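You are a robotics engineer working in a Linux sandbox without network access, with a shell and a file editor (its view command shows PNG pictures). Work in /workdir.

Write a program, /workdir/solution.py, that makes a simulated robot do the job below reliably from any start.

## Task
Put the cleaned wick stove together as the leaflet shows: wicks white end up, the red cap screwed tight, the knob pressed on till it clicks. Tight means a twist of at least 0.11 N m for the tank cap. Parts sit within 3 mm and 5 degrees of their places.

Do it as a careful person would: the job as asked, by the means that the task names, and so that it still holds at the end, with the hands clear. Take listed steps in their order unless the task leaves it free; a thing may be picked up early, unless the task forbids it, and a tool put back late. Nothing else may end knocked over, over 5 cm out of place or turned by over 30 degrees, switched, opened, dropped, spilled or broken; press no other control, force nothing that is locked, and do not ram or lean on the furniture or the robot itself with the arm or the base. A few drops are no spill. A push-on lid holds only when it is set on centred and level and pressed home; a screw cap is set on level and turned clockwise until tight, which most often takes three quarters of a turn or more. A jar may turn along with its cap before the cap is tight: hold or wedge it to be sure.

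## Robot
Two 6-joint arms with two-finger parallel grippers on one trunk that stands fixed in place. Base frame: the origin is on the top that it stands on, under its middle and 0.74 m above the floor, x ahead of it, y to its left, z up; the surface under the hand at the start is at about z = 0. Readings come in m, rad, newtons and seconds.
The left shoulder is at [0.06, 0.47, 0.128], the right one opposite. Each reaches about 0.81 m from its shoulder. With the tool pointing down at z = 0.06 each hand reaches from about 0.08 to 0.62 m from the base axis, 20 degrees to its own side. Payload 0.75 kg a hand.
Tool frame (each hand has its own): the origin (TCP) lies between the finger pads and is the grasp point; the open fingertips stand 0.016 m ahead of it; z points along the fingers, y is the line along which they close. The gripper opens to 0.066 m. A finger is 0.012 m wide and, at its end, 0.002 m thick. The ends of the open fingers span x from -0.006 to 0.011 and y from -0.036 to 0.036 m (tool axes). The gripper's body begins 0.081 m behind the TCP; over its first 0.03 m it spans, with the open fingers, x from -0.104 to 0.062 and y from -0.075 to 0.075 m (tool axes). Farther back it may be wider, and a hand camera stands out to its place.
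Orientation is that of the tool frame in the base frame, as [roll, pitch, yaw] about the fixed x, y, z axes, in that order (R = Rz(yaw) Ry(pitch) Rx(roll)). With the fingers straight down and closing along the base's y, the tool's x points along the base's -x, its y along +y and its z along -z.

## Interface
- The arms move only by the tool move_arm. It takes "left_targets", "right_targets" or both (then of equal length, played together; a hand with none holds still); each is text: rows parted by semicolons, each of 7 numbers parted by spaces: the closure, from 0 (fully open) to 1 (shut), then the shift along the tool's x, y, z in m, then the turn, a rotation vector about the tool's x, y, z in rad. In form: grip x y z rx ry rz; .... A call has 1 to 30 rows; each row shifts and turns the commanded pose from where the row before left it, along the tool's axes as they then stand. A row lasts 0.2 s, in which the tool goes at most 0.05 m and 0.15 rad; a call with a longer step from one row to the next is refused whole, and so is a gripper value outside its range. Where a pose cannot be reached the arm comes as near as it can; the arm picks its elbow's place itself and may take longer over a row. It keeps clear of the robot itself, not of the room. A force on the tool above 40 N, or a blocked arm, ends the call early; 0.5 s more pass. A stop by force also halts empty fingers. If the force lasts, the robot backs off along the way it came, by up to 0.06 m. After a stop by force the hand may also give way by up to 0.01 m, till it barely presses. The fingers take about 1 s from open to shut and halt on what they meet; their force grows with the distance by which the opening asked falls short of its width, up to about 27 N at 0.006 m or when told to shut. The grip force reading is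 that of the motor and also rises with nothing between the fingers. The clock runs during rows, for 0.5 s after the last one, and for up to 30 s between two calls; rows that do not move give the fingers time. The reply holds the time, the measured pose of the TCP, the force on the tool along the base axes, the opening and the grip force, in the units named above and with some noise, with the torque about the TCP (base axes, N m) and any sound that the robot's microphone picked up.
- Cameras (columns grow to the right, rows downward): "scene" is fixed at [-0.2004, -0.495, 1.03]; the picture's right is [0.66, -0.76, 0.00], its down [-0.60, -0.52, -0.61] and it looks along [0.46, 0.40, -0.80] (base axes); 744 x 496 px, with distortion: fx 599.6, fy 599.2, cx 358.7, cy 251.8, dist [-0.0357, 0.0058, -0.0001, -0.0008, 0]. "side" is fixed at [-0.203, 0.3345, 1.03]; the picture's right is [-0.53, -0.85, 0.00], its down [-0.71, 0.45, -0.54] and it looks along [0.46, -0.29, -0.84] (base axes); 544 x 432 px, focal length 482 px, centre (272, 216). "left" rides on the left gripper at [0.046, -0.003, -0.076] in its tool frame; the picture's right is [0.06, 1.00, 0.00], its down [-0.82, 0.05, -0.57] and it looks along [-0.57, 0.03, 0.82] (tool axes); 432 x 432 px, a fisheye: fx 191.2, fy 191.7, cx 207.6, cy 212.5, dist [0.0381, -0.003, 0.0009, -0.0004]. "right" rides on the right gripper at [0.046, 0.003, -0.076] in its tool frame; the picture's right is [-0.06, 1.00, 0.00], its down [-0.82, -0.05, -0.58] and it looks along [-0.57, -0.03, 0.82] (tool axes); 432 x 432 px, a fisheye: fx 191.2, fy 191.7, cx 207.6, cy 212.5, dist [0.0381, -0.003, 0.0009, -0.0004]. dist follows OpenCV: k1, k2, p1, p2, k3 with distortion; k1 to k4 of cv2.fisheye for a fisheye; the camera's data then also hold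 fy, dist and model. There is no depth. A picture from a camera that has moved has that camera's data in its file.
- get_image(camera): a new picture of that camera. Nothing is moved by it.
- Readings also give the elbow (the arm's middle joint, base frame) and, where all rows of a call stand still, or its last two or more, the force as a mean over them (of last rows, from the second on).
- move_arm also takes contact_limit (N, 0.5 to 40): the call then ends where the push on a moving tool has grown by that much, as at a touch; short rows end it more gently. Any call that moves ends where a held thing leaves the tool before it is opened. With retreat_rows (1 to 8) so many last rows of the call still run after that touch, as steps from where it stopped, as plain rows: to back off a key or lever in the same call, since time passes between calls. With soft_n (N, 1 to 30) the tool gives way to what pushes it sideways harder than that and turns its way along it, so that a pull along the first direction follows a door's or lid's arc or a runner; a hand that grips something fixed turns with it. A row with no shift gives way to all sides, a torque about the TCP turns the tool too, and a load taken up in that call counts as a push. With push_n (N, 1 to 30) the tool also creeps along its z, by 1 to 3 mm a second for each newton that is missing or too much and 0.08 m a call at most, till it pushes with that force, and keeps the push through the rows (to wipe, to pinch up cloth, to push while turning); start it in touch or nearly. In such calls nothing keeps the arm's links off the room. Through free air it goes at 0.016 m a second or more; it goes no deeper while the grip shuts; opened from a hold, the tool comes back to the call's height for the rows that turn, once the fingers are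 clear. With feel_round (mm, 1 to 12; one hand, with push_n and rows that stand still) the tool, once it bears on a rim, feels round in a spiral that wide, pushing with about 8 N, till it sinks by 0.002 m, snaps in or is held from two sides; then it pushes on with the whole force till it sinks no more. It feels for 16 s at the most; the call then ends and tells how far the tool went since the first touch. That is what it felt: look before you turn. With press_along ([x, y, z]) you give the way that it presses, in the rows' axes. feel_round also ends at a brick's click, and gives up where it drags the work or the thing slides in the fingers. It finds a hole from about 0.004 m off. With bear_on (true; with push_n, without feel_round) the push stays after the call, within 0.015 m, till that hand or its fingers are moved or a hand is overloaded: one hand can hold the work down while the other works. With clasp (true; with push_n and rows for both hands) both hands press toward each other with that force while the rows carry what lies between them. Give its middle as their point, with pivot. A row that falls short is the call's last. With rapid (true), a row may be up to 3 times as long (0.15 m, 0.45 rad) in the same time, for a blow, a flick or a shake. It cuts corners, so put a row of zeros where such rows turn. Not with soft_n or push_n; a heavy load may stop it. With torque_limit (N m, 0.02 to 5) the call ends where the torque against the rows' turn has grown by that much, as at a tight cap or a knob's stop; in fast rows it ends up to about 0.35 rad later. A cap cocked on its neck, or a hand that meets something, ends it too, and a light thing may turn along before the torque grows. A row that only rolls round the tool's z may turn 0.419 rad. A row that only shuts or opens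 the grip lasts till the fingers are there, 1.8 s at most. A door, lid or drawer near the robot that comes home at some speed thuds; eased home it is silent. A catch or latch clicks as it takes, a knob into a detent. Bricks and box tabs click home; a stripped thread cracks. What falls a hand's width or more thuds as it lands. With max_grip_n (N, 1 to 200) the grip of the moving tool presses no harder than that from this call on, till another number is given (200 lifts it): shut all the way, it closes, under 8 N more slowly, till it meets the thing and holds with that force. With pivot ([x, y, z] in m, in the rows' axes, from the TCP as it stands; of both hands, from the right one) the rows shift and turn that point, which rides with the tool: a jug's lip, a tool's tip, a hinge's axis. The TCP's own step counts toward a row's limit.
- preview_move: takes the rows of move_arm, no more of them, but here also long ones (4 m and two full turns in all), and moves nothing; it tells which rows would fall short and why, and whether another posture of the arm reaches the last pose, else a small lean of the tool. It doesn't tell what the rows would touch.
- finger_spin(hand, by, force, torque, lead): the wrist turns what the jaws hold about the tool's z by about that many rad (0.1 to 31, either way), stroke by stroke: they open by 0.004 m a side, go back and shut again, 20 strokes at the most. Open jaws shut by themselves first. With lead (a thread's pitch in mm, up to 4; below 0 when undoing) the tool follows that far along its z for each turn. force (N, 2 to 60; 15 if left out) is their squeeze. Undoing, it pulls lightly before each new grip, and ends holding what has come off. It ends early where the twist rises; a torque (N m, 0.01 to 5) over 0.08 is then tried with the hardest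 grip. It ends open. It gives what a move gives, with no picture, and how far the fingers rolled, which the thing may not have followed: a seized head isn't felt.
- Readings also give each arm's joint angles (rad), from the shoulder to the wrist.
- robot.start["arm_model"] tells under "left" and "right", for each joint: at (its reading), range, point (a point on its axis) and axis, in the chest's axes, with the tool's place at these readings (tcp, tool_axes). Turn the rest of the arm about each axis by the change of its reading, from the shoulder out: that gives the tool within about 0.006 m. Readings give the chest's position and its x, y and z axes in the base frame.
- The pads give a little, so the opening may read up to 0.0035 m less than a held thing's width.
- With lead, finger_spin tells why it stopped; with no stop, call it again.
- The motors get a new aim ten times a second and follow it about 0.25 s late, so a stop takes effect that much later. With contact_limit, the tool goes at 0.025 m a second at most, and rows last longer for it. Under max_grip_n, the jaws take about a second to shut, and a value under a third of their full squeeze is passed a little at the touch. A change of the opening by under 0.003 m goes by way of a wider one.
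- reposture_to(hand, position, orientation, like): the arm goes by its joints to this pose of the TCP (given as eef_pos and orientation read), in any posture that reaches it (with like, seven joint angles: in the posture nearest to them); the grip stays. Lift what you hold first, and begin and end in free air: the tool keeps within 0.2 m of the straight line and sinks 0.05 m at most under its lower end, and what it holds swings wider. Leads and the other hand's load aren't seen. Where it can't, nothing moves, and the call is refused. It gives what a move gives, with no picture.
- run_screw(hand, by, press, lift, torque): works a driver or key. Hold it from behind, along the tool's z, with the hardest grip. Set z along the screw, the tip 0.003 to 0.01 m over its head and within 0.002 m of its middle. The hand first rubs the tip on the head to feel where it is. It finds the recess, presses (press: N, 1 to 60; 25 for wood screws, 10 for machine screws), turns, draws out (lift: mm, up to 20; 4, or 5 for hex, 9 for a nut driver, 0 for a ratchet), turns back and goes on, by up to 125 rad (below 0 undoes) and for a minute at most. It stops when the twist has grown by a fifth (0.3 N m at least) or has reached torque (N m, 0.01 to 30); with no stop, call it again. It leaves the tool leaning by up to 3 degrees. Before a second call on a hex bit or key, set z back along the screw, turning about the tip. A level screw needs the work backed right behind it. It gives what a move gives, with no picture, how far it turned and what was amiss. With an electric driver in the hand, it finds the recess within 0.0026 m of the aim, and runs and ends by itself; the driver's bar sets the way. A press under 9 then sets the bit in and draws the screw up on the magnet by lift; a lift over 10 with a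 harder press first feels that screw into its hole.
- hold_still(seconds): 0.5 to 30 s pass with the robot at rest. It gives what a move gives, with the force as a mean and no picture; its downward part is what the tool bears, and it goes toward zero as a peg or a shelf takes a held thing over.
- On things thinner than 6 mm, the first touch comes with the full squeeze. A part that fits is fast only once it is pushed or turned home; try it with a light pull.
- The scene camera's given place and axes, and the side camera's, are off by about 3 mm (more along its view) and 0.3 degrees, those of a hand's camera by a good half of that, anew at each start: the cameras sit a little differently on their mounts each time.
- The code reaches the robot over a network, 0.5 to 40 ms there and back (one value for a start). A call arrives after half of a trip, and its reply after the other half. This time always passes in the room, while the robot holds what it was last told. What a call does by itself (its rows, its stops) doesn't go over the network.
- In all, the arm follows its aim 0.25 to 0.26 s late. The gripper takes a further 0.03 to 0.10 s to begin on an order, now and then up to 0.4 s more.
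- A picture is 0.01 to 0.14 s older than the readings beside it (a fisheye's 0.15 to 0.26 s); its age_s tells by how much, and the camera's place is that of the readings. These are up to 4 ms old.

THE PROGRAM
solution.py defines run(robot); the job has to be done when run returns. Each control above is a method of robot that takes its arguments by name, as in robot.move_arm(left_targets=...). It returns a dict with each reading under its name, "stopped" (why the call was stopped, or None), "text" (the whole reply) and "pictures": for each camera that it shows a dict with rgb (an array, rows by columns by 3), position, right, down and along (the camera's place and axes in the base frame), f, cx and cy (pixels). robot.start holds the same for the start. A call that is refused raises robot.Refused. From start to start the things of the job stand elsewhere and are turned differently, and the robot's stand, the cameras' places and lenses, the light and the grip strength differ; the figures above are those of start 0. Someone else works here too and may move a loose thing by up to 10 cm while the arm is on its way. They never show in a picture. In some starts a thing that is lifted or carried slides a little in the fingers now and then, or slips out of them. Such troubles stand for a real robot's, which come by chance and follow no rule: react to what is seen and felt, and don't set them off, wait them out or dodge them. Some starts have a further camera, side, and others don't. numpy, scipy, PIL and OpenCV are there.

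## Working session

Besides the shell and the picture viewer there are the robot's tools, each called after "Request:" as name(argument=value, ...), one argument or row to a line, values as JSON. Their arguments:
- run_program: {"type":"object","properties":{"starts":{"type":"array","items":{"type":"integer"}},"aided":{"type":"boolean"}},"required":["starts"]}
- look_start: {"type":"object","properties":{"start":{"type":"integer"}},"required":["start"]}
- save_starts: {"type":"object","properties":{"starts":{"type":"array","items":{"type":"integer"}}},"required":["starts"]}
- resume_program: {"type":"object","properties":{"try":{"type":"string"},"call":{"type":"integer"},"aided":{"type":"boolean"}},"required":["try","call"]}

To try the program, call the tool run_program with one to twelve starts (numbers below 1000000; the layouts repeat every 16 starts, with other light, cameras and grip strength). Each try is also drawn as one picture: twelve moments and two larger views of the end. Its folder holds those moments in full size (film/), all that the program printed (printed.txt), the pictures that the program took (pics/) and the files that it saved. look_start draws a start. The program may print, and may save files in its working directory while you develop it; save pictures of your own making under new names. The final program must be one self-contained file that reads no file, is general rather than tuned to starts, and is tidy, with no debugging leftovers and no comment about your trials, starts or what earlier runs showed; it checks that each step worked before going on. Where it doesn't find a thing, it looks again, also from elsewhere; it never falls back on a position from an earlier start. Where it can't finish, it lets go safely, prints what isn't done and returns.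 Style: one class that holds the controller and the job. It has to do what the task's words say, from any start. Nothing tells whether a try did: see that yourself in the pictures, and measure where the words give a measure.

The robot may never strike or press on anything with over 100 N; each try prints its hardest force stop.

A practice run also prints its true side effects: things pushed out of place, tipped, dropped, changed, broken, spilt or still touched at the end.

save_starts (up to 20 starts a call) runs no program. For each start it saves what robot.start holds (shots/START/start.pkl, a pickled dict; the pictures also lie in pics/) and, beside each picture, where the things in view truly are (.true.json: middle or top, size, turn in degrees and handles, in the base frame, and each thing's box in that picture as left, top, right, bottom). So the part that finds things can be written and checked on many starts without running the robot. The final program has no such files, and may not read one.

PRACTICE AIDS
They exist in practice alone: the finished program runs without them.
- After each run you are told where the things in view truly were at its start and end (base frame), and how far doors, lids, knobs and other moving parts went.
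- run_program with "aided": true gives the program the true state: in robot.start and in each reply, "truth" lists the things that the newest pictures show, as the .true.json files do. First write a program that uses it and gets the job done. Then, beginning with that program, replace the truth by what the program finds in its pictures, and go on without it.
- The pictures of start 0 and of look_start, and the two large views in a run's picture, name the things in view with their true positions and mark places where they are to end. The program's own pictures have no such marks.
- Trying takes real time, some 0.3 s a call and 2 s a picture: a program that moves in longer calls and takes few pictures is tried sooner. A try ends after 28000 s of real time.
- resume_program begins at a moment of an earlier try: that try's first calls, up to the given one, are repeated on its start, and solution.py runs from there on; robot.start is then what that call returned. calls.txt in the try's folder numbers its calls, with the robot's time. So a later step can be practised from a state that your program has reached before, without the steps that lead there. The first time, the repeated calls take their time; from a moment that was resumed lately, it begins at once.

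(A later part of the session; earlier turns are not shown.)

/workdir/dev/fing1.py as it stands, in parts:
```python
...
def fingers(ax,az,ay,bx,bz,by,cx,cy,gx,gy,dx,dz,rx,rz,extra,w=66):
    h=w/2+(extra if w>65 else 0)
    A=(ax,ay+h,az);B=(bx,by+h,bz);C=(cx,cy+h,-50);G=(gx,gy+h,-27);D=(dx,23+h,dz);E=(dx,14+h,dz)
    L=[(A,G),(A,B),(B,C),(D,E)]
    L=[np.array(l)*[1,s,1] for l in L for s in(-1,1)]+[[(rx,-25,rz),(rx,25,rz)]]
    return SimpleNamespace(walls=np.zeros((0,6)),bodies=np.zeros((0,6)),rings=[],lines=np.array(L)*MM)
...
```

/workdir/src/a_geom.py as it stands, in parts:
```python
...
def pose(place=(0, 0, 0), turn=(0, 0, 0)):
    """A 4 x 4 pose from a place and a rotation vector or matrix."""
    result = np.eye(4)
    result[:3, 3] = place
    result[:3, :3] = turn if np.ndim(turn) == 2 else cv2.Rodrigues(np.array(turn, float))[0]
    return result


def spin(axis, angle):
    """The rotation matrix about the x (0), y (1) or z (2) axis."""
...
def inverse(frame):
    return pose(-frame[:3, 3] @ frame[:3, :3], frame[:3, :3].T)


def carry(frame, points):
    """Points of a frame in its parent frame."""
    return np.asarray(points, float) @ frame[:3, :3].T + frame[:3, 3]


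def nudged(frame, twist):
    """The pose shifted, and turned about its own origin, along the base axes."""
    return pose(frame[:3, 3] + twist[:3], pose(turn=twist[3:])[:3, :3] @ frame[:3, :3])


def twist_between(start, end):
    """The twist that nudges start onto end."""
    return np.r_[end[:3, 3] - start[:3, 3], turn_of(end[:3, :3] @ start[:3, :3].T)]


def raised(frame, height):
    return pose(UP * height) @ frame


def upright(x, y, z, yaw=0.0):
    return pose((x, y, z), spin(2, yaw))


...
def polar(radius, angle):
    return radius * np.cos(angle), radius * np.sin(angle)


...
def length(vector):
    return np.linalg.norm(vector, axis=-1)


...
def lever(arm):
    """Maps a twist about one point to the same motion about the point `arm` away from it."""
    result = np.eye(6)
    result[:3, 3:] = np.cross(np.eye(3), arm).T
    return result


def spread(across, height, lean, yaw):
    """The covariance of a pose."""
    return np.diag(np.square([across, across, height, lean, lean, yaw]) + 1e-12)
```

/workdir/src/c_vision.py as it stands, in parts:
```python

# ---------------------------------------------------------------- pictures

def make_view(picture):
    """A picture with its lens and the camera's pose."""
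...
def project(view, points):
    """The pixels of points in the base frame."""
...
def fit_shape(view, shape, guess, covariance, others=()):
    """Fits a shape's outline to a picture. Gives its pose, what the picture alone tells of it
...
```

```bash
cd /workdir
cat > src/b_arm.py <<'E'


# ---------------------------------------------------------------- arms

SHOULDERS = {"left": np.array([0.06, 0.47, 0.128]), "right": np.array([0.06, -0.47, 0.128])}
UPPER_ARM, FOREARM, HAND = np.array([0.05955, 0.0, 0.3]), 0.3, 0.1997
LINKS = ((2, 0 * UP), (1, UPPER_ARM), (1, FOREARM * UP), (2, 0 * UP), (1, 0 * UP), (2, HAND * UP))
JOINT_RANGE = np.array([(-2.9, 2.9), (-1.7, 1.15), (0.5, 2.85), (-1.9, 1.9), (0.35, 2.08), (-2.8, 2.8)])
DOWN = np.diag([-1.0, 1.0, -1.0])
PINCH = np.array([4.0, 0.0, 14.0]) * MM
OPENING = 66 * MM

# How far each joint trails its command: dry friction (rad), its growth with load and the sag (rad per N m).
FRICTION = np.array([2.0, 4.8, 9.7, 3.8, 5.3, 2.5]) * 1e-3
LOAD_FRICTION = np.array([0.0, 1.45, 0.0, 0.0, 0.0, 0.0]) * 1e-3
SAG = np.array([0.0, 3.0, 2.3, 12.0, 8.0, 0.0]) * 1e-3

# How far an arm may be from its readings: joint offsets, flex per N m, and a rest that changes with posture.
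JOINT_DOUBT = np.array([1.5, 1.5, 1.5, 3.0, 3.0, 3.0]) * DEG
FLEX_DOUBT = np.array([0.01, 4.0, 4.0, 20.0, 20.0, 10.0]) * 1e-3
SLACK = spread(0.6 * MM, 0.6 * MM, 0.15 * DEG, 0.15 * DEG)


def chain(shoulder, joints, load=0.0):
    """The tool's pose at these joint angles, its slopes by them, and gravity's torque on each joint."""
    place, turn, points, axes = shoulder, np.eye(3), np.zeros((6, 3)), np.zeros((6, 3))
    for k, (axis, link) in enumerate(LINKS):
        points[k], axes[k] = place, turn[:, axis]
        turn = turn @ spin(axis, joints[k])
        place = place + turn @ link
    moment = np.zeros((6, 3))
    for borne_by, mass, centre in ((2, 0.8, points[1:3].mean(0)), (3, 0.7, points[2:4].mean(0)),
                                   (6, 0.8, points[4] + turn @ (-0.012, 0, 0.08)), (6, load, place)):
        moment[:borne_by] += 9.81 * mass * (centre - points[:borne_by])
    return SimpleNamespace(tool=pose(place, turn), slopes=np.r_[np.cross(axes, place - points).T, axes.T],
                           torque=axes[:, 1] * moment[:, 0] - axes[:, 0] * moment[:, 1])


def joints_for(shoulder, tool):
    """The joint angles, elbow up, that come nearest to a pose of the tool."""
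    wrist = tool[:3, 3] - HAND * tool[:3, 2] - shoulder
    upper, crook = length(UPPER_ARM), np.arctan2(UPPER_ARM[0], UPPER_ARM[2])
    bend = np.arccos(np.clip((wrist @ wrist - upper ** 2 - FOREARM ** 2) / (2 * upper * FOREARM), -1, 0.99))
    waist = np.arctan2(wrist[1], wrist[0])
    lift = np.arctan2(length(wrist[:2]), wrist[2]) - np.arctan2(FOREARM * np.sin(bend), upper + FOREARM * np.cos(bend))
    rest = (spin(2, waist) @ spin(1, lift + bend)).T @ tool[:3, :3]
    return np.array([waist, lift - crook, bend + crook, np.arctan2(rest[1, 2], rest[0, 2]),
                     np.arccos(np.clip(rest[2, 2], -1, 1)), np.arctan2(rest[2, 1], -rest[2, 0])])


def leeway(shoulder, tool):
    """How far the nearest joint is from the end of its working range; below 0 out of reach."""
    joints = joints_for(shoulder, tool)
    return min((joints - JOINT_RANGE[:, 0]).min(), (JOINT_RANGE[:, 1] - joints).min())


def pointing(yaw, tilt):
    """The tool's axes with the fingers down, then swung forward by `tilt` in the direction `yaw`."""
    return spin(2, yaw) @ spin(1, -tilt) @ DOWN


def bearing(start, end):
    return np.arctan2(end[1] - start[1], end[0] - start[0])


def stance_of(shoulder, tool):
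    """A pose as the shoulder sees it: bearing, reach, height, and the hand's yaw, pitch and roll."""
    heading = bearing(shoulder, tool[:3, 3])
    angles = Rotation.from_matrix(spin(2, -heading) @ tool[:3, :3] @ DOWN).as_euler("ZYX")
    return np.r_[heading, length(tool[:2, 3] - shoulder[:2]), tool[2, 3], angles]


def tool_at(shoulder, stance):
    heading, reach, height, yaw, pitch, roll = stance
    return pose((*(shoulder[:2] + polar(reach, heading)), height),
                spin(2, heading + yaw) @ spin(1, pitch) @ spin(0, roll) @ DOWN)


def sweep(shoulder, waypoints, stride, swing=0.12):
    """The poses that lead from the first waypoint through the others, about a stride or a swing apart."""
    poses = []
    for start, end in zip(waypoints, waypoints[1:]):
        first, last = stance_of(shoulder, start), stance_of(shoulder, end)
        change = last - first
        way = length(change[:3] * (max(first[1], last[1]), 1, 1))
        turn = length(change[3:] + (change[0], 0, 0))
        count = int(max(way / stride, turn / swing)) + 1
        poses += [tool_at(shoulder, first + change * k / count) for k in range(1, count + 1)]
    return poses
E
cat > src/d_shapes.py <<'E'


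# ---------------------------------------------------------------- shapes, in millimetres

def drum(radius, foot, top, bore=0, at=(0, 0), fillet=0, rims=("foot", "top")):
    """An upright cylinder or tube, and those of its rims that show as edges."""
    rings = [(*at, z, radius, sign * fillet) for rim, z, sign in (("foot", foot, -1), ("top", top, 1)) if rim in rims]
    inset = 0.38 * fillet
    return dict(walls=[(*at, foot, top, radius, bore)], bodies=[(*at, foot + inset, top - inset, radius - inset, bore)],
                rings=rings + [(*at, top, bore, 0)] * (bore > 0))


def circle(radius, z, at=(0, 0)):
    return dict(rings=[(*at, z, radius, 0)])


def filling(radius, foot, top, places):
    """Round bodies that take up room but show no edges."""
    return dict(bodies=[(*at, foot, top, radius, 0) for at in places])


def make_shape(*pieces):
    fields = dict(walls=(-1, 6), bodies=(-1, 6), rings=(-1, 5), lines=(-1, 2, 3))
    return SimpleNamespace(**{name: MM * np.reshape([row for piece in pieces for row in piece.get(name, ())], size)
                              for name, size in fields.items()})


def around(radius, count, first=0.0):
    return [polar(radius, first + 2 * np.pi * k / count) for k in range(count)]


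def fin(angle, inner, outer, half, top):
    corners = np.array([(inner, -half, top), (outer, -half, top), (outer, half, top), (inner, half, top)])
    corners = corners @ spin(2, angle).T
    return dict(lines=list(zip(corners, np.roll(corners, 1, 0))),
                **filling(half, 16, top, [polar(r, angle) for r in np.linspace(inner + half, outer - half, 4)]))


def finger_edges(width):
    """The edges of the fingers and their rail that the hand's camera sees, in the tool's frame."""
    corners = np.array([(17.3, 20.8, -27), (9.2, 0.3, 15.8), (-0.7, 0, 14.7), (-24.4, 6.55, -50),
                        (27.2, 23, -46.8), (27.2, 14, -46.8)]) + (0, width / MM / 2, 0)
    lines = [corners[[a, b]] * (1, side, 1) for a, b in ((0, 1), (1, 2), (2, 3), (4, 5)) for side in (-1, 1)]
    return make_shape(dict(lines=lines + [[(-49.7, -25, -66.4), (-49.7, 25, -66.4)]]))


def block(near, far, step):
    """Points that fill the room between two rectangles, each given as (z, x from, x to, y from, y to)."""
    points = []
    for z, x0, x1, y0, y1 in np.linspace(near, far, int(abs(near[0] - far[0]) / step) + 2):
        points += [(x, y, z) for x in np.linspace(x0, x1, int((x1 - x0) / step) + 2)
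                   for y in np.linspace(y0, y1, int((y1 - y0) / step) + 2)]
    return np.array(points) * MM


FINGER_BLOCKS = (block((16, -1, 9.5, -0.2, 1.5), (-58, -28, 24, 7, 34), 9),
                 block((-46, 10, 30, 5, 25), (-81, -40, 33, 4, 42), 14))
RAIL = block((-81, -35, 20, -75, 75), (-105, -35, 20, -75, 75), 14)
HAND_BODY = np.vstack([RAIL, block((-70, 34, 62, -16, 16), (-105, 20, 62, -16, 16), 14),
                       block((-81, -104, -45, -24, 24), (-125, -104, -45, -24, 24), 16),
                       block((-115, -32, 32, -32, 32), (-220, -32, 32, -32, 32), 24)])


def finger_blocks(width):
    return [(points + (0, width / 2, 0)) * (1, side, 1) for points in FINGER_BLOCKS for side in (-1, 1)]


TUBES, POSTS = around(48, 8, 22.5 * DEG), around(113, 3)
FILLER, SPINDLE = polar(104, 201 * DEG), polar(104, 159 * DEG)
TANK = make_shape(drum(124.5, 10, 62, fillet=4), drum(30, 62, 108, rims=("top",)),
                  drum(13.5, 62, 79.5, 10.5, FILLER), drum(8, 62, 80, at=SPINDLE), drum(3, 80, 92, at=SPINDLE, rims=()),
                  *[drum(8.3, 62, 119.7, 6.4, at) for at in TUBES],
                  *[drum(7.6, 62, 200, at=at, rims=("top",)) for at in POSTS],
                  *[drum(3.8, 200, 214, at=at, rims=()) for at in POSTS])
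SHAPES = dict(
    strainer=make_shape(drum(9.7, 0, 16, rims=("foot",)), drum(13, 16, 18), circle(9.5, 18)),
    knob=make_shape(drum(14, 0, 22)),
    cap=make_shape(drum(18, 0, 18)),
    ring=make_shape(drum(82, 0, 3, rims=("foot",)), drum(82, 3, 7, 79, rims=("top",)), drum(33, 3, 9), drum(13.5, 9, 40),
                    *[circle(9.5, 3, at) for at in TUBES]),
    wick=make_shape(drum(5.5, 0, 68, fillet=1)),
    inner=make_shape(drum(37.5, 0, 70, 35), circle(35, 0)),
    spreader=make_shape(drum(34, 0, 9, rims=()), drum(40, 9, 12), drum(8, 12, 27)),
    middle=make_shape(drum(61.5, 0, 85, 59.5), circle(59.5, 0)),
    outer=make_shape(drum(77.5, 0, 100, 75.5), circle(75.5, 0)),
    stand=make_shape(drum(104, 0, 4, 85, rims=("top",)), *[drum(11, 0, 4, 5, at, rims=("top",)) for at in POSTS],
                     *[fin((30 + 60 * k) * DEG, 60, 107, 2.5, 32) for k in range(6)]))
E
cat > src/m_class.py <<'E'


class StoveAssembler:
    """Keeps one joint estimate of the arms' errors and the things' poses, and does the job by it."""

    def __init__(self, robot):
        self.robot = robot
        self.state, self.covariance = np.zeros(0), np.zeros((0, 0))
        self.things = []
        self.arms = [SimpleNamespace(name=name, shoulder=shoulder, joints=None, closure=0.0, held=None,
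                                     trail=np.zeros((2, 6))) for name, shoulder in SHOULDERS.items()]
        self.left, self.right = self.arms
        for arm in self.arms:
            arm.errors = self.allot(np.diag(np.r_[JOINT_DOUBT, FLEX_DOUBT] ** 2))
            arm.slack = self.allot(SLACK)
            arm.camera = self.new_node(arm, np.eye(4), spread(2 * MM, 2 * MM, 0.2 * DEG, 0.2 * DEG), name=arm.name)
            arm.fingers = self.new_node(arm, np.eye(4), spread(0, 0, 0, 0), name="fingers", size=0.1)
        self.take_readings(robot.start)
        for arm in self.arms:
            arm.command = chain(arm.shoulder, arm.joints).tool

    # ------------------------------------------------------------ the estimate

    def allot(self, covariance):
        cells = slice(len(self.state), len(self.state) + len(covariance))
        self.state = np.pad(self.state, (0, len(covariance)))
        self.covariance = np.pad(self.covariance, (0, len(covariance)))
        self.covariance[cells, cells] = covariance
        return cells

    def new_node(self, parent, frame, doubt, **fields):
        node = SimpleNamespace(cells=self.allot(doubt), **fields)
        self.attach(node, parent, frame, doubt)
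        return node

    def attach(self, node, parent, frame, doubt, pivot=None):
        """Starts a node's estimate anew: `frame` in its parent (an arm, a node or None for the table),
        uncertain by `doubt` about the pose `pivot`."""
        node.parent, node.pivot = parent, frame if pivot is None else pivot
        node.frame = inverse(node.pivot) @ frame
        self.state[node.cells] = self.covariance[node.cells] = self.covariance[:, node.cells] = 0
        self.covariance[node.cells, node.cells] = doubt

    def posture(self, arm, joints):
        return chain(arm.shoulder, joints, arm.held.mass if arm.held else 0.0)

    def locate(self, node):
        """The true pose of a tool or node, and its slopes by the state."""
        slopes = np.zeros((6, len(self.state)))
        if node is None:
            return np.eye(4), slopes
        if hasattr(node, "shoulder"):
            torque = self.posture(node, node.joints).torque
            offset, flex = self.state[node.errors].reshape(2, 6)
            links = chain(node.shoulder, node.joints + offset + flex * torque)
            slopes[:, node.errors], slopes[:, node.slack] = np.c_[links.slopes, links.slopes * torque], np.eye(6)
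            return nudged(links.tool, self.state[node.slack]), slopes
        parent, slopes = self.locate(node.parent)
        pivot = parent @ node.pivot
        frame = pivot @ pose(*self.state[node.cells].reshape(2, 3)) @ node.frame
        slopes = lever(frame[:3, 3] - parent[:3, 3]) @ slopes
        slopes[:, node.cells] = lever(frame[:3, 3] - pivot[:3, 3]) @ np.kron(np.eye(2), pivot[:3, :3])
        return frame, slopes

    def where(self, node):
        return self.locate(node)[0]

    def sighting(self, view, thing):
        """A thing's expected pose in a view, its slopes by the state, and its covariance."""
        view.pose, camera_slopes = self.locate(view.camera)
        frame, slopes = self.locate(thing)
        ray = frame[:3, 3] - view.pose[:3, 3]
        slopes = slopes - lever(ray) @ camera_slopes
        blur = 0.15 * length(ray) / view.focal[0]
        doubt = slopes @ self.covariance @ slopes.T + spread(blur, blur, 2 * blur / thing.size, 2 * blur / thing.size)
        doubt[:3, :3] += np.outer(ray, ray) * (2 * blur / thing.size) ** 2
        return frame, slopes, doubt

    def measure(self, view, thing, slip=0):
        """Fits a thing to a view near its expected pose, from which it may have moved by the covariance `slip`."""
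        guess, _, doubt = self.sighting(view, thing)
        others = [(other.shape, self.where(other)) for other in self.things if other is not thing]
        return fit_shape(view, thing.shape, guess, doubt + slip, others)

    def believe(self, view, thing, fit):
        """Takes a fit into the estimate, by an iterated Kalman update."""
        seen, before = inverse(view.pose) @ fit.pose, self.state
        for _ in range(3):
            frame, slopes, doubt = self.sighting(view, thing)
            gain = np.linalg.solve(doubt, slopes @ self.covariance).T
            self.state = before + gain @ (twist_between(frame, view.pose @ seen) + slopes @ (self.state - before))
        shrunk = self.covariance - gain @ (doubt - np.linalg.inv(np.linalg.inv(doubt) + fit.information)) @ gain.T
        self.covariance = (shrunk + shrunk.T) / 2
        view.pose = self.where(view.camera)

    def observe(self, view, thing, support=0.4):
        fit = self.measure(view, thing)
        if fit is None or fit.support < support:
            return None
        self.believe(view, thing, fit)
        return fit

    def look(self, arm):
        """A picture from the hand at rest; the fingers tell how the camera sits, and are then masked."""
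        self.take_readings(self.robot.hold_still(seconds=0.5))
        view = make_view(self.robot.get_image(camera=arm.name)["pictures"][arm.name])
        view.camera = arm.camera
        arm.camera.pivot = inverse(chain(arm.shoulder, arm.joints).tool) @ view.pose
        if not arm.held and arm.width > 30 * MM:
            arm.fingers.shape = finger_edges(arm.width)
            self.observe(view, arm.fingers, 0.55)
        view.pose, tool = self.where(arm.camera), self.where(arm)
        for points in finger_blocks(arm.width):
            blot(view, carry(tool, points))
        view.clear[362:] = 0
        return view

    # ------------------------------------------------------------ motion

    def take_readings(self, reply):
        for arm in self.arms:
            turn = Rotation.from_euler("xyz", reply[f"{arm.name}_orientation"]).as_matrix()
            joints = joints_for(arm.shoulder, pose(reply[f"{arm.name}_eef_pos"], turn))
            if arm.joints is not None:
                self.loosen(arm, np.exp(-length(joints - arm.joints) / 0.8))
            arm.joints, arm.width = joints, reply[f"{arm.name}_gripper_width"]
            arm.force, arm.torque = (np.array(reply[f"{arm.name}_wrist_{kind}"]) for kind in ("force", "torque"))
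        return reply

    def loosen(self, arm, kept):
        """Forgets all but the share `kept` of what is known of an arm's slack."""
        self.state[arm.slack] *= kept
        self.covariance[arm.slack] *= kept
        self.covariance[:, arm.slack] *= kept
        self.covariance[arm.slack, arm.slack] += (1 - kept ** 2) * SLACK

    def readings_for(self, arm, tool):
        """What the joints read when the tool truly has this pose."""
        joints = joints_for(arm.shoulder, nudged(tool, -self.state[arm.slack]))
        offset, flex = self.state[arm.errors].reshape(2, 6)
        return joints - offset - flex * self.posture(arm, joints - offset).torque

    def command_for(self, arm, joints, way):
        """The pose to command so that the joints, each moving its `way` (-1 to 1), come to these readings."""
        torque = self.posture(arm, joints).torque
        lead = way * (FRICTION + LOAD_FRICTION * abs(torque) + arm.trail[1]) + arm.trail[0] - SAG * torque
        return chain(arm.shoulder, joints + lead).tool

    def send(self, arm, commands, **options):
        """Plays commanded poses as rows, and gives the last reply."""
        rows = []
        for command in commands:
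            twist = twist_between(arm.command, command)
            count = int(max(length(twist[:3]) / 0.049, length(twist[3:]) / 0.149)) + 1
            for _ in range(count):
                rows.append(" ".join(f"{v:.6f}" for v in (arm.closure, *(twist.reshape(2, 3) @ arm.command[:3, :3]).ravel() / count)))
                arm.command = nudged(arm.command, twist / count)
        for first in range(0, len(rows), 30):
            reply = self.robot.move_arm(**{f"{arm.name}_targets": "; ".join(rows[first:first + 30])}, **options)
            self.take_readings(reply)
            if reply["stopped"] or "out of reach" in reply["text"]:
                arm.command = self.command_for(arm, arm.joints, 0)
                break
        return reply

    def move(self, arm, *waypoints, stride=0.035, **options):
        """Leads the tool through true poses."""
        commands, before = [], arm.joints
        for tool in sweep(arm.shoulder, [self.where(arm), *waypoints], stride):
            joints = self.readings_for(arm, tool)
            commands.append(self.command_for(arm, joints, np.clip((joints - before) / 1e-3, -1, 1)))
            before = joints
        return self.send(arm, commands, **options)

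    def settle(self, arm, goal, tolerance=0.5 * MM, point=PINCH):
        """Works off what friction left of a move in free air, till a point of the tool is at its place."""
        for attempt in range(9):
            tool = self.where(arm)
            miss = carry(goal, point) - carry(tool, point)
            aligned = length(twist_between(tool, goal)[3:]) < 0.45 * DEG
            if aligned and length(miss * (1, 1, 0.4)) < tolerance * (1 + attempt / 10):
                return True
            joints = self.readings_for(arm, goal)
            if aligned:
                slopes = lever(tool[:3, :3] @ point) @ chain(arm.shoulder, arm.joints).slopes
                joints = arm.joints + np.r_[np.linalg.solve(slopes[:3, :3], miss), 0, 0, 0]
            way = np.sign(joints - arm.joints) * (abs(joints - arm.joints) > 0.4e-3)
            arm.command = self.command_for(arm, joints, way)
            self.take_readings(self.robot.reposture_to(
                hand=arm.name, position=arm.command[:3, 3].tolist(),
                orientation=Rotation.from_matrix(arm.command[:3, :3]).as_euler("xyz").tolist(),
                like=np.insert(arm.joints * (1 if arm is self.right else (-1, 1, 1, -1, 1, -1)), 2, 0).tolist()))
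            short = np.clip(joints - arm.joints, -0.01, 0.01)
            arm.trail += 0.3 * np.array([abs(way), way]) * short
        return False

    def set_jaws(self, arm, width, **options):
        arm.closure = float(np.clip(1 - width / OPENING, 0, 1))
        return self.send(arm, [arm.command], **options)
E
cat >> src/c_vision.py <<'E'


def blot(view, points):
    """Masks what a convex body hides."""
    hull = cv2.convexHull(np.round(project(view, points)).astype(np.int32))
    cv2.fillConvexPoly(view.clear, hull, 0)
    cv2.polylines(view.clear, [hull], True, 0, 3)
E
cat > dev/build.py <<'E'
import sys,glob
s=''.join(open(f).read() for f in sorted(glob.glob('/workdir/src/*.py')))
if len(sys.argv)>1:
    s+='\n'+open('/workdir/dev/hooks.py').read()
    for f in sys.argv[1:]: s+='\n'+open(f).read()
open('/workdir/solution.py','w').write(s); compile(s,'solution.py','exec')
E
cat > dev/hooks.py <<'E'
import pickle, traceback, io, builtins, time
LOG=[]; TXT=io.StringIO()
np.set_printoptions(suppress=True,linewidth=220,formatter={'float':lambda v:f'{v:.1f}'})
def say(*a): builtins.print(*a,file=TXT)
NAMES={'fuel strainer':'strainer','burner ring':'ring','stove wick':'wick','inner sleeve':'inner','middle sleeve':'middle','outer sleeve':'outer','flame spreader':'spreader','pot stand':'stand','tank cap':'cap'}
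class Spy:
    def __init__(s,r): s.r=r; s.start=r.start; s.Refused=r.Refused; s.n=0; s.time=0; s.truth=r.start.get('truth'); s.pic=None
    def __getattr__(s,k):
        f=getattr(s.r,k)
        def g(**kw):
            s.n+=1
            try: r=f(**kw)
            except s.Refused as e: say(s.n,'REFUSED',k,str(e)[:200]); raise
            s.time=r.get('time',s.time); s.truth=r.get('truth',s.truth)
            if k=='get_image': s.pic=r['pictures'][kw['camera']]
            else:
                extra=[l for l in r['text'].split('\n') if l.strip() and not l.startswith(('time','left_','right_','chest'))]
                if extra or r['stopped']: say(s.n,'  >>',k,r['stopped'],' | '.join(extra)[:400])
            return r
        return g
class Dev(StoveAssembler):
    tag=''
    def __init__(s,r): super().__init__(Spy(r))
    def note(s,v,**k):
        v.log=dict(n=s.robot.n,pic=s.robot.pic,pose=v.pose,clear=np.packbits(v.clear),tag=s.tag,name=v.camera.name,truth=s.robot.truth,things=[(t.name,s.where(t)) for t in s.things],fits=[],**k); LOG.append(v.log)
    def look(s,arm):
        v=super().look(arm); s.note(v,q=arm.joints,w=arm.width,tool=s.where(arm))
        say(s.robot.n,'look',arm.name,s.tag,f't={s.robot.time}'); return v
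    def measure(s,v,t,*a,**k):
        g,_,D=s.sighting(v,t); f=super().measure(v,t,*a,**k)
        if f is not None:
            d=twist_between(g,f.pose); f.chi=d@np.linalg.solve(D,d); f.d=d
            if hasattr(v,'log'): v.log['fits'].append((t.name,inverse(v.pose)@g,inverse(v.pose)@f.pose,f.support))
            if t.name!='fingers' or f.chi>15: say(f'     fit {t.name} s={f.support:.2f} n={f.count} sh={f.share:.2f} chi={f.chi:.0f}',d[:3]/MM,d[3:]/DEG)
        return f
    def believe(s,v,t,f):
        super().believe(v,t,f)
        if hasattr(v,'log'):
            v.log.update(pose=v.pose,things=[(t.name,s.where(t)) for t in s.things])
            if v.camera.parent: v.log['tool']=s.where(v.camera.parent)
    def settle(s,arm,goal,tolerance=.5*MM,point=PINCH):
        n=s.robot.n; m0=carry(goal,point)-carry(s.where(arm),point); r=super().settle(arm,goal,tolerance,point)
        say(s.robot.n,f'   settle {s.robot.n-n} {r}',m0/MM,(carry(goal,point)-carry(s.where(arm),point))/MM); return r
    def truths(s):
        t=s.robot.truth
        return t['things'] if isinstance(t,dict) else t or []
def run(robot):
    s=Dev(robot)
    try: script(s)
    except Exception: print(traceback.format_exc()[-900:])
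    finally:
        for a in s.arms: say(a.name,'offsets',s.state[a.errors][:6]/DEG,'flex',s.state[a.errors][6:]*1e3,'cam',s.state[a.camera.cells]*1e3,'trail',a.trail.ravel()*1e3)
        say('cpu',time.process_time())
        pickle.dump(LOG,open('log.pkl','wb')); open('say.txt','w').write(TXT.getvalue())
E
cat > dev/s_cal.py <<'E'
def aim(s,arm,target,dist,yaw,tilt,off=12):
    # camera looks at target, `off` degrees from the tool axis toward the fingers
    R=pointing(bearing(arm.shoulder,target)+yaw*DEG,tilt*DEG)
    p=np.array([.046,0,-.076])+dist*np.array([-np.sin(off*DEG),0,np.cos(off*DEG)])
    return pose(np.array(target)-R@p,R)
def high(s,arm,T,z=.27):
    T=raised(T,max(0,z-T[2,3]))
    for k in range(20):
        if leeway(arm.shoulder,T)>-.1: break
        T=raised(T,-.005)
    return T
def hop(s,arm,T,z=.27):
    s.move(arm,high(s,arm,s.where(arm),z),high(s,arm,T,z),T)
def calibrate(s):
    s.tank=s.new_node(None,upright(.335,-.075,0),spread(.005,0,0,.02),name='tank',shape=TANK,size=.25); s.things.append(s.tank)
    for arm in s.arms:
        T=tool_at(arm.shoulder,[bearing(arm.shoulder,(.4,0))*.6,.27,.27,0,-.2,0]); hop(s,arm,T); s.settle(arm,T,1*MM); arm.home=T
    for arm in s.arms:
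        s.tag='tank'
        for k,(d,yaw,tilt) in enumerate([(.3,0,25),(.28,45,25),(.28,-45,25),(.36,0,45)] if arm is s.left else [(.3,0,15),(.28,60,8),(.28,-50,15),(.36,0,45)]):
            T=aim(s,arm,(.335,-.075,.08),d,yaw,tilt); say(T[:3,3]/MM,leeway(arm.shoulder,T)); s.move(arm,T); v=s.look(arm)
            if k==0:
                P=s.covariance.copy()
                for i in range(4):
                    f=s.observe(v,s.tank,.1); s.covariance=P.copy()
            s.observe(v,s.tank)
        s.move(arm,arm.home)
def seed(s,T0):
    for t in T0:
        n=NAMES.get(t['name'])
        if not n: continue
        yaw=t['yaw']*DEG+np.pi/2; z=t['foot_top_z'][0]
        s.things.append(s.new_node(None,upright(*t['centre'][:2],z,yaw),spread(.002,.0002,0,.03),name=n,shape=SHAPES[n],size=t['size'][0]))
        if n=='cap': s.things.append(s.new_node(None,upright(*t['centre'][:2],z,yaw)@pose((0,-.08,0)),spread(.005,.0002,0,0),name='knob',shape=SHAPES['knob'],size=.028))
E
cat > dev/s1.py <<'E'
def script(s):
    T0=s.truths(); calibrate(s); seed(s,T0)
    for name in ['stand','cap','knob','wick','strainer','ring','inner','spreader','middle','outer']:
        c=[t for t in s.things if t.name==name]
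        if not c: continue
        t=c[len(c)//2]; p=s.where(t)[:3,3]+UP*t.shape.bodies[:,3].max()*.7; arm=s.left if p[1]>.1 else s.right; s.tag=name
        d={'stand':.22,'ring':.18,'middle':.19,'outer':.21,'inner':.17}.get(name,.15)
        for k,(yaw,tilt) in enumerate([(20,0),(-20,30)] if arm is s.left else [(10,0),(0,22)]):
            T=aim(s,arm,p,d,yaw,tilt)
            if arm is s.right and T[2,3]<.125 and T[1,3]<-.15: T=raised(T,.125-T[2,3])
            if leeway(arm.shoulder,T)<0: say('skip'); continue
            hop(s,arm,T,.25 if k==0 and arm is s.right else .13); s.settle(arm,T); v=s.look(arm); s.measure(v,t)
            if k==0: s.observe(v,t,.3)
    for arm in s.arms: hop(s,arm,arm.home)
    s.tag='hands'
    L=pose((.33,.12,.36),pointing(-90*DEG,80*DEG)); s.move(s.left,raised(s.left.home,.05),pose((.3,.15,.3),pointing(-90*DEG,0)))
    s.move(s.right,pose((.3,-.06,.33),pointing(90*DEG,75*DEG)))
    for yaw,tilt in[(-90,0),(0,0),(-90,80)]:
        s.move(s.left,pose((.3,.1 if tilt==0 else .02,.27 if tilt==0 else .3),pointing(yaw*DEG,tilt*DEG))); s.set_jaws(s.left,.036); v=s.look(s.right); v.log['other']=s.where(s.left); say(s.left.width)
E
python3 dev/build.py dev/s_cal.py dev/s1.py
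```

```text
(no output)
```

Request:
run_program(
  starts=[3],
  aided=true,
)

```text
start 3: the program ran to its end; ended at 183 s after 158 calls; force stops 0; side effects: none; picture: runs/010_start3/film.png
truly, at the start (base frame, m): fuel strainer middle [0.135, 0.236, 0.009], turned -169.0 degrees; burner ring middle [0.246, -0.493, 0.024], turned -94.0 degrees; stove wick middle [0.263, 0.367, 0.038], turned -90.0 degrees; stove wick middle [0.263, 0.332, 0.038], turned -90.0 degrees; stove wick middle [0.263, 0.297, 0.038], turned -90.0 degrees; stove wick middle [0.263, 0.262, 0.038], turned -90.0 degrees; stove wick middle [0.263, 0.227, 0.038], turned -90.0 degrees; stove wick middle [0.263, 0.192, 0.038], turned -90.0 degrees; stove wick middle [0.263, 0.157, 0.038], turned -90.0 degrees; stove wick middle [0.263, 0.122, 0.038], turned -90.0 degrees; inner sleeve middle [0.305, -0.333, 0.039], turned -94.0 degrees; middle sleeve middle [0.431, -0.528, 0.047], turned -94.0 degrees; outer sleeve middle [0.431, -0.372, 0.054], turned -94.0 degrees; flame spreader middle [0.137, -0.161, 0.014], turned -46.0 degrees; pot stand middle [0.413, 0.245, 0.02], turned -90.0 degrees; tank cap middle [0.21, 0.245, 0.013], turned -90.0 degrees
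truly, at the end (base frame, m): fuel strainer middle [0.135, 0.236, 0.009], turned -169.0 degrees; burner ring middle [0.246, -0.493, 0.024], turned -94.0 degrees; stove wick middle [0.263, 0.367, 0.038], turned -90.0 degrees; stove wick middle [0.263, 0.332, 0.038], turned -90.0 degrees; stove wick middle [0.263, 0.297, 0.038], turned -90.0 degrees; stove wick middle [0.263, 0.262, 0.038], turned -90.0 degrees; stove wick middle [0.263, 0.227, 0.038], turned -90.0 degrees; stove wick middle [0.263, 0.192, 0.038], turned -90.0 degrees; stove wick middle [0.263, 0.157, 0.038], turned -90.0 degrees; stove wick middle [0.263, 0.122, 0.038], turned -90.0 degrees; inner sleeve middle [0.305, -0.333, 0.039], turned -94.0 degrees; middle sleeve middle [0.431, -0.528, 0.047], turned -94.0 degrees; outer sleeve middle [0.431, -0.372, 0.054], turned -94.0 degrees; flame spreader middle [0.137, -0.161, 0.014], turned -46.0 degrees; pot stand middle [0.413, 0.245, 0.02], turned -90.0 degrees; tank cap middle [0.21, 0.245, 0.013], turned -90.0 degrees
```

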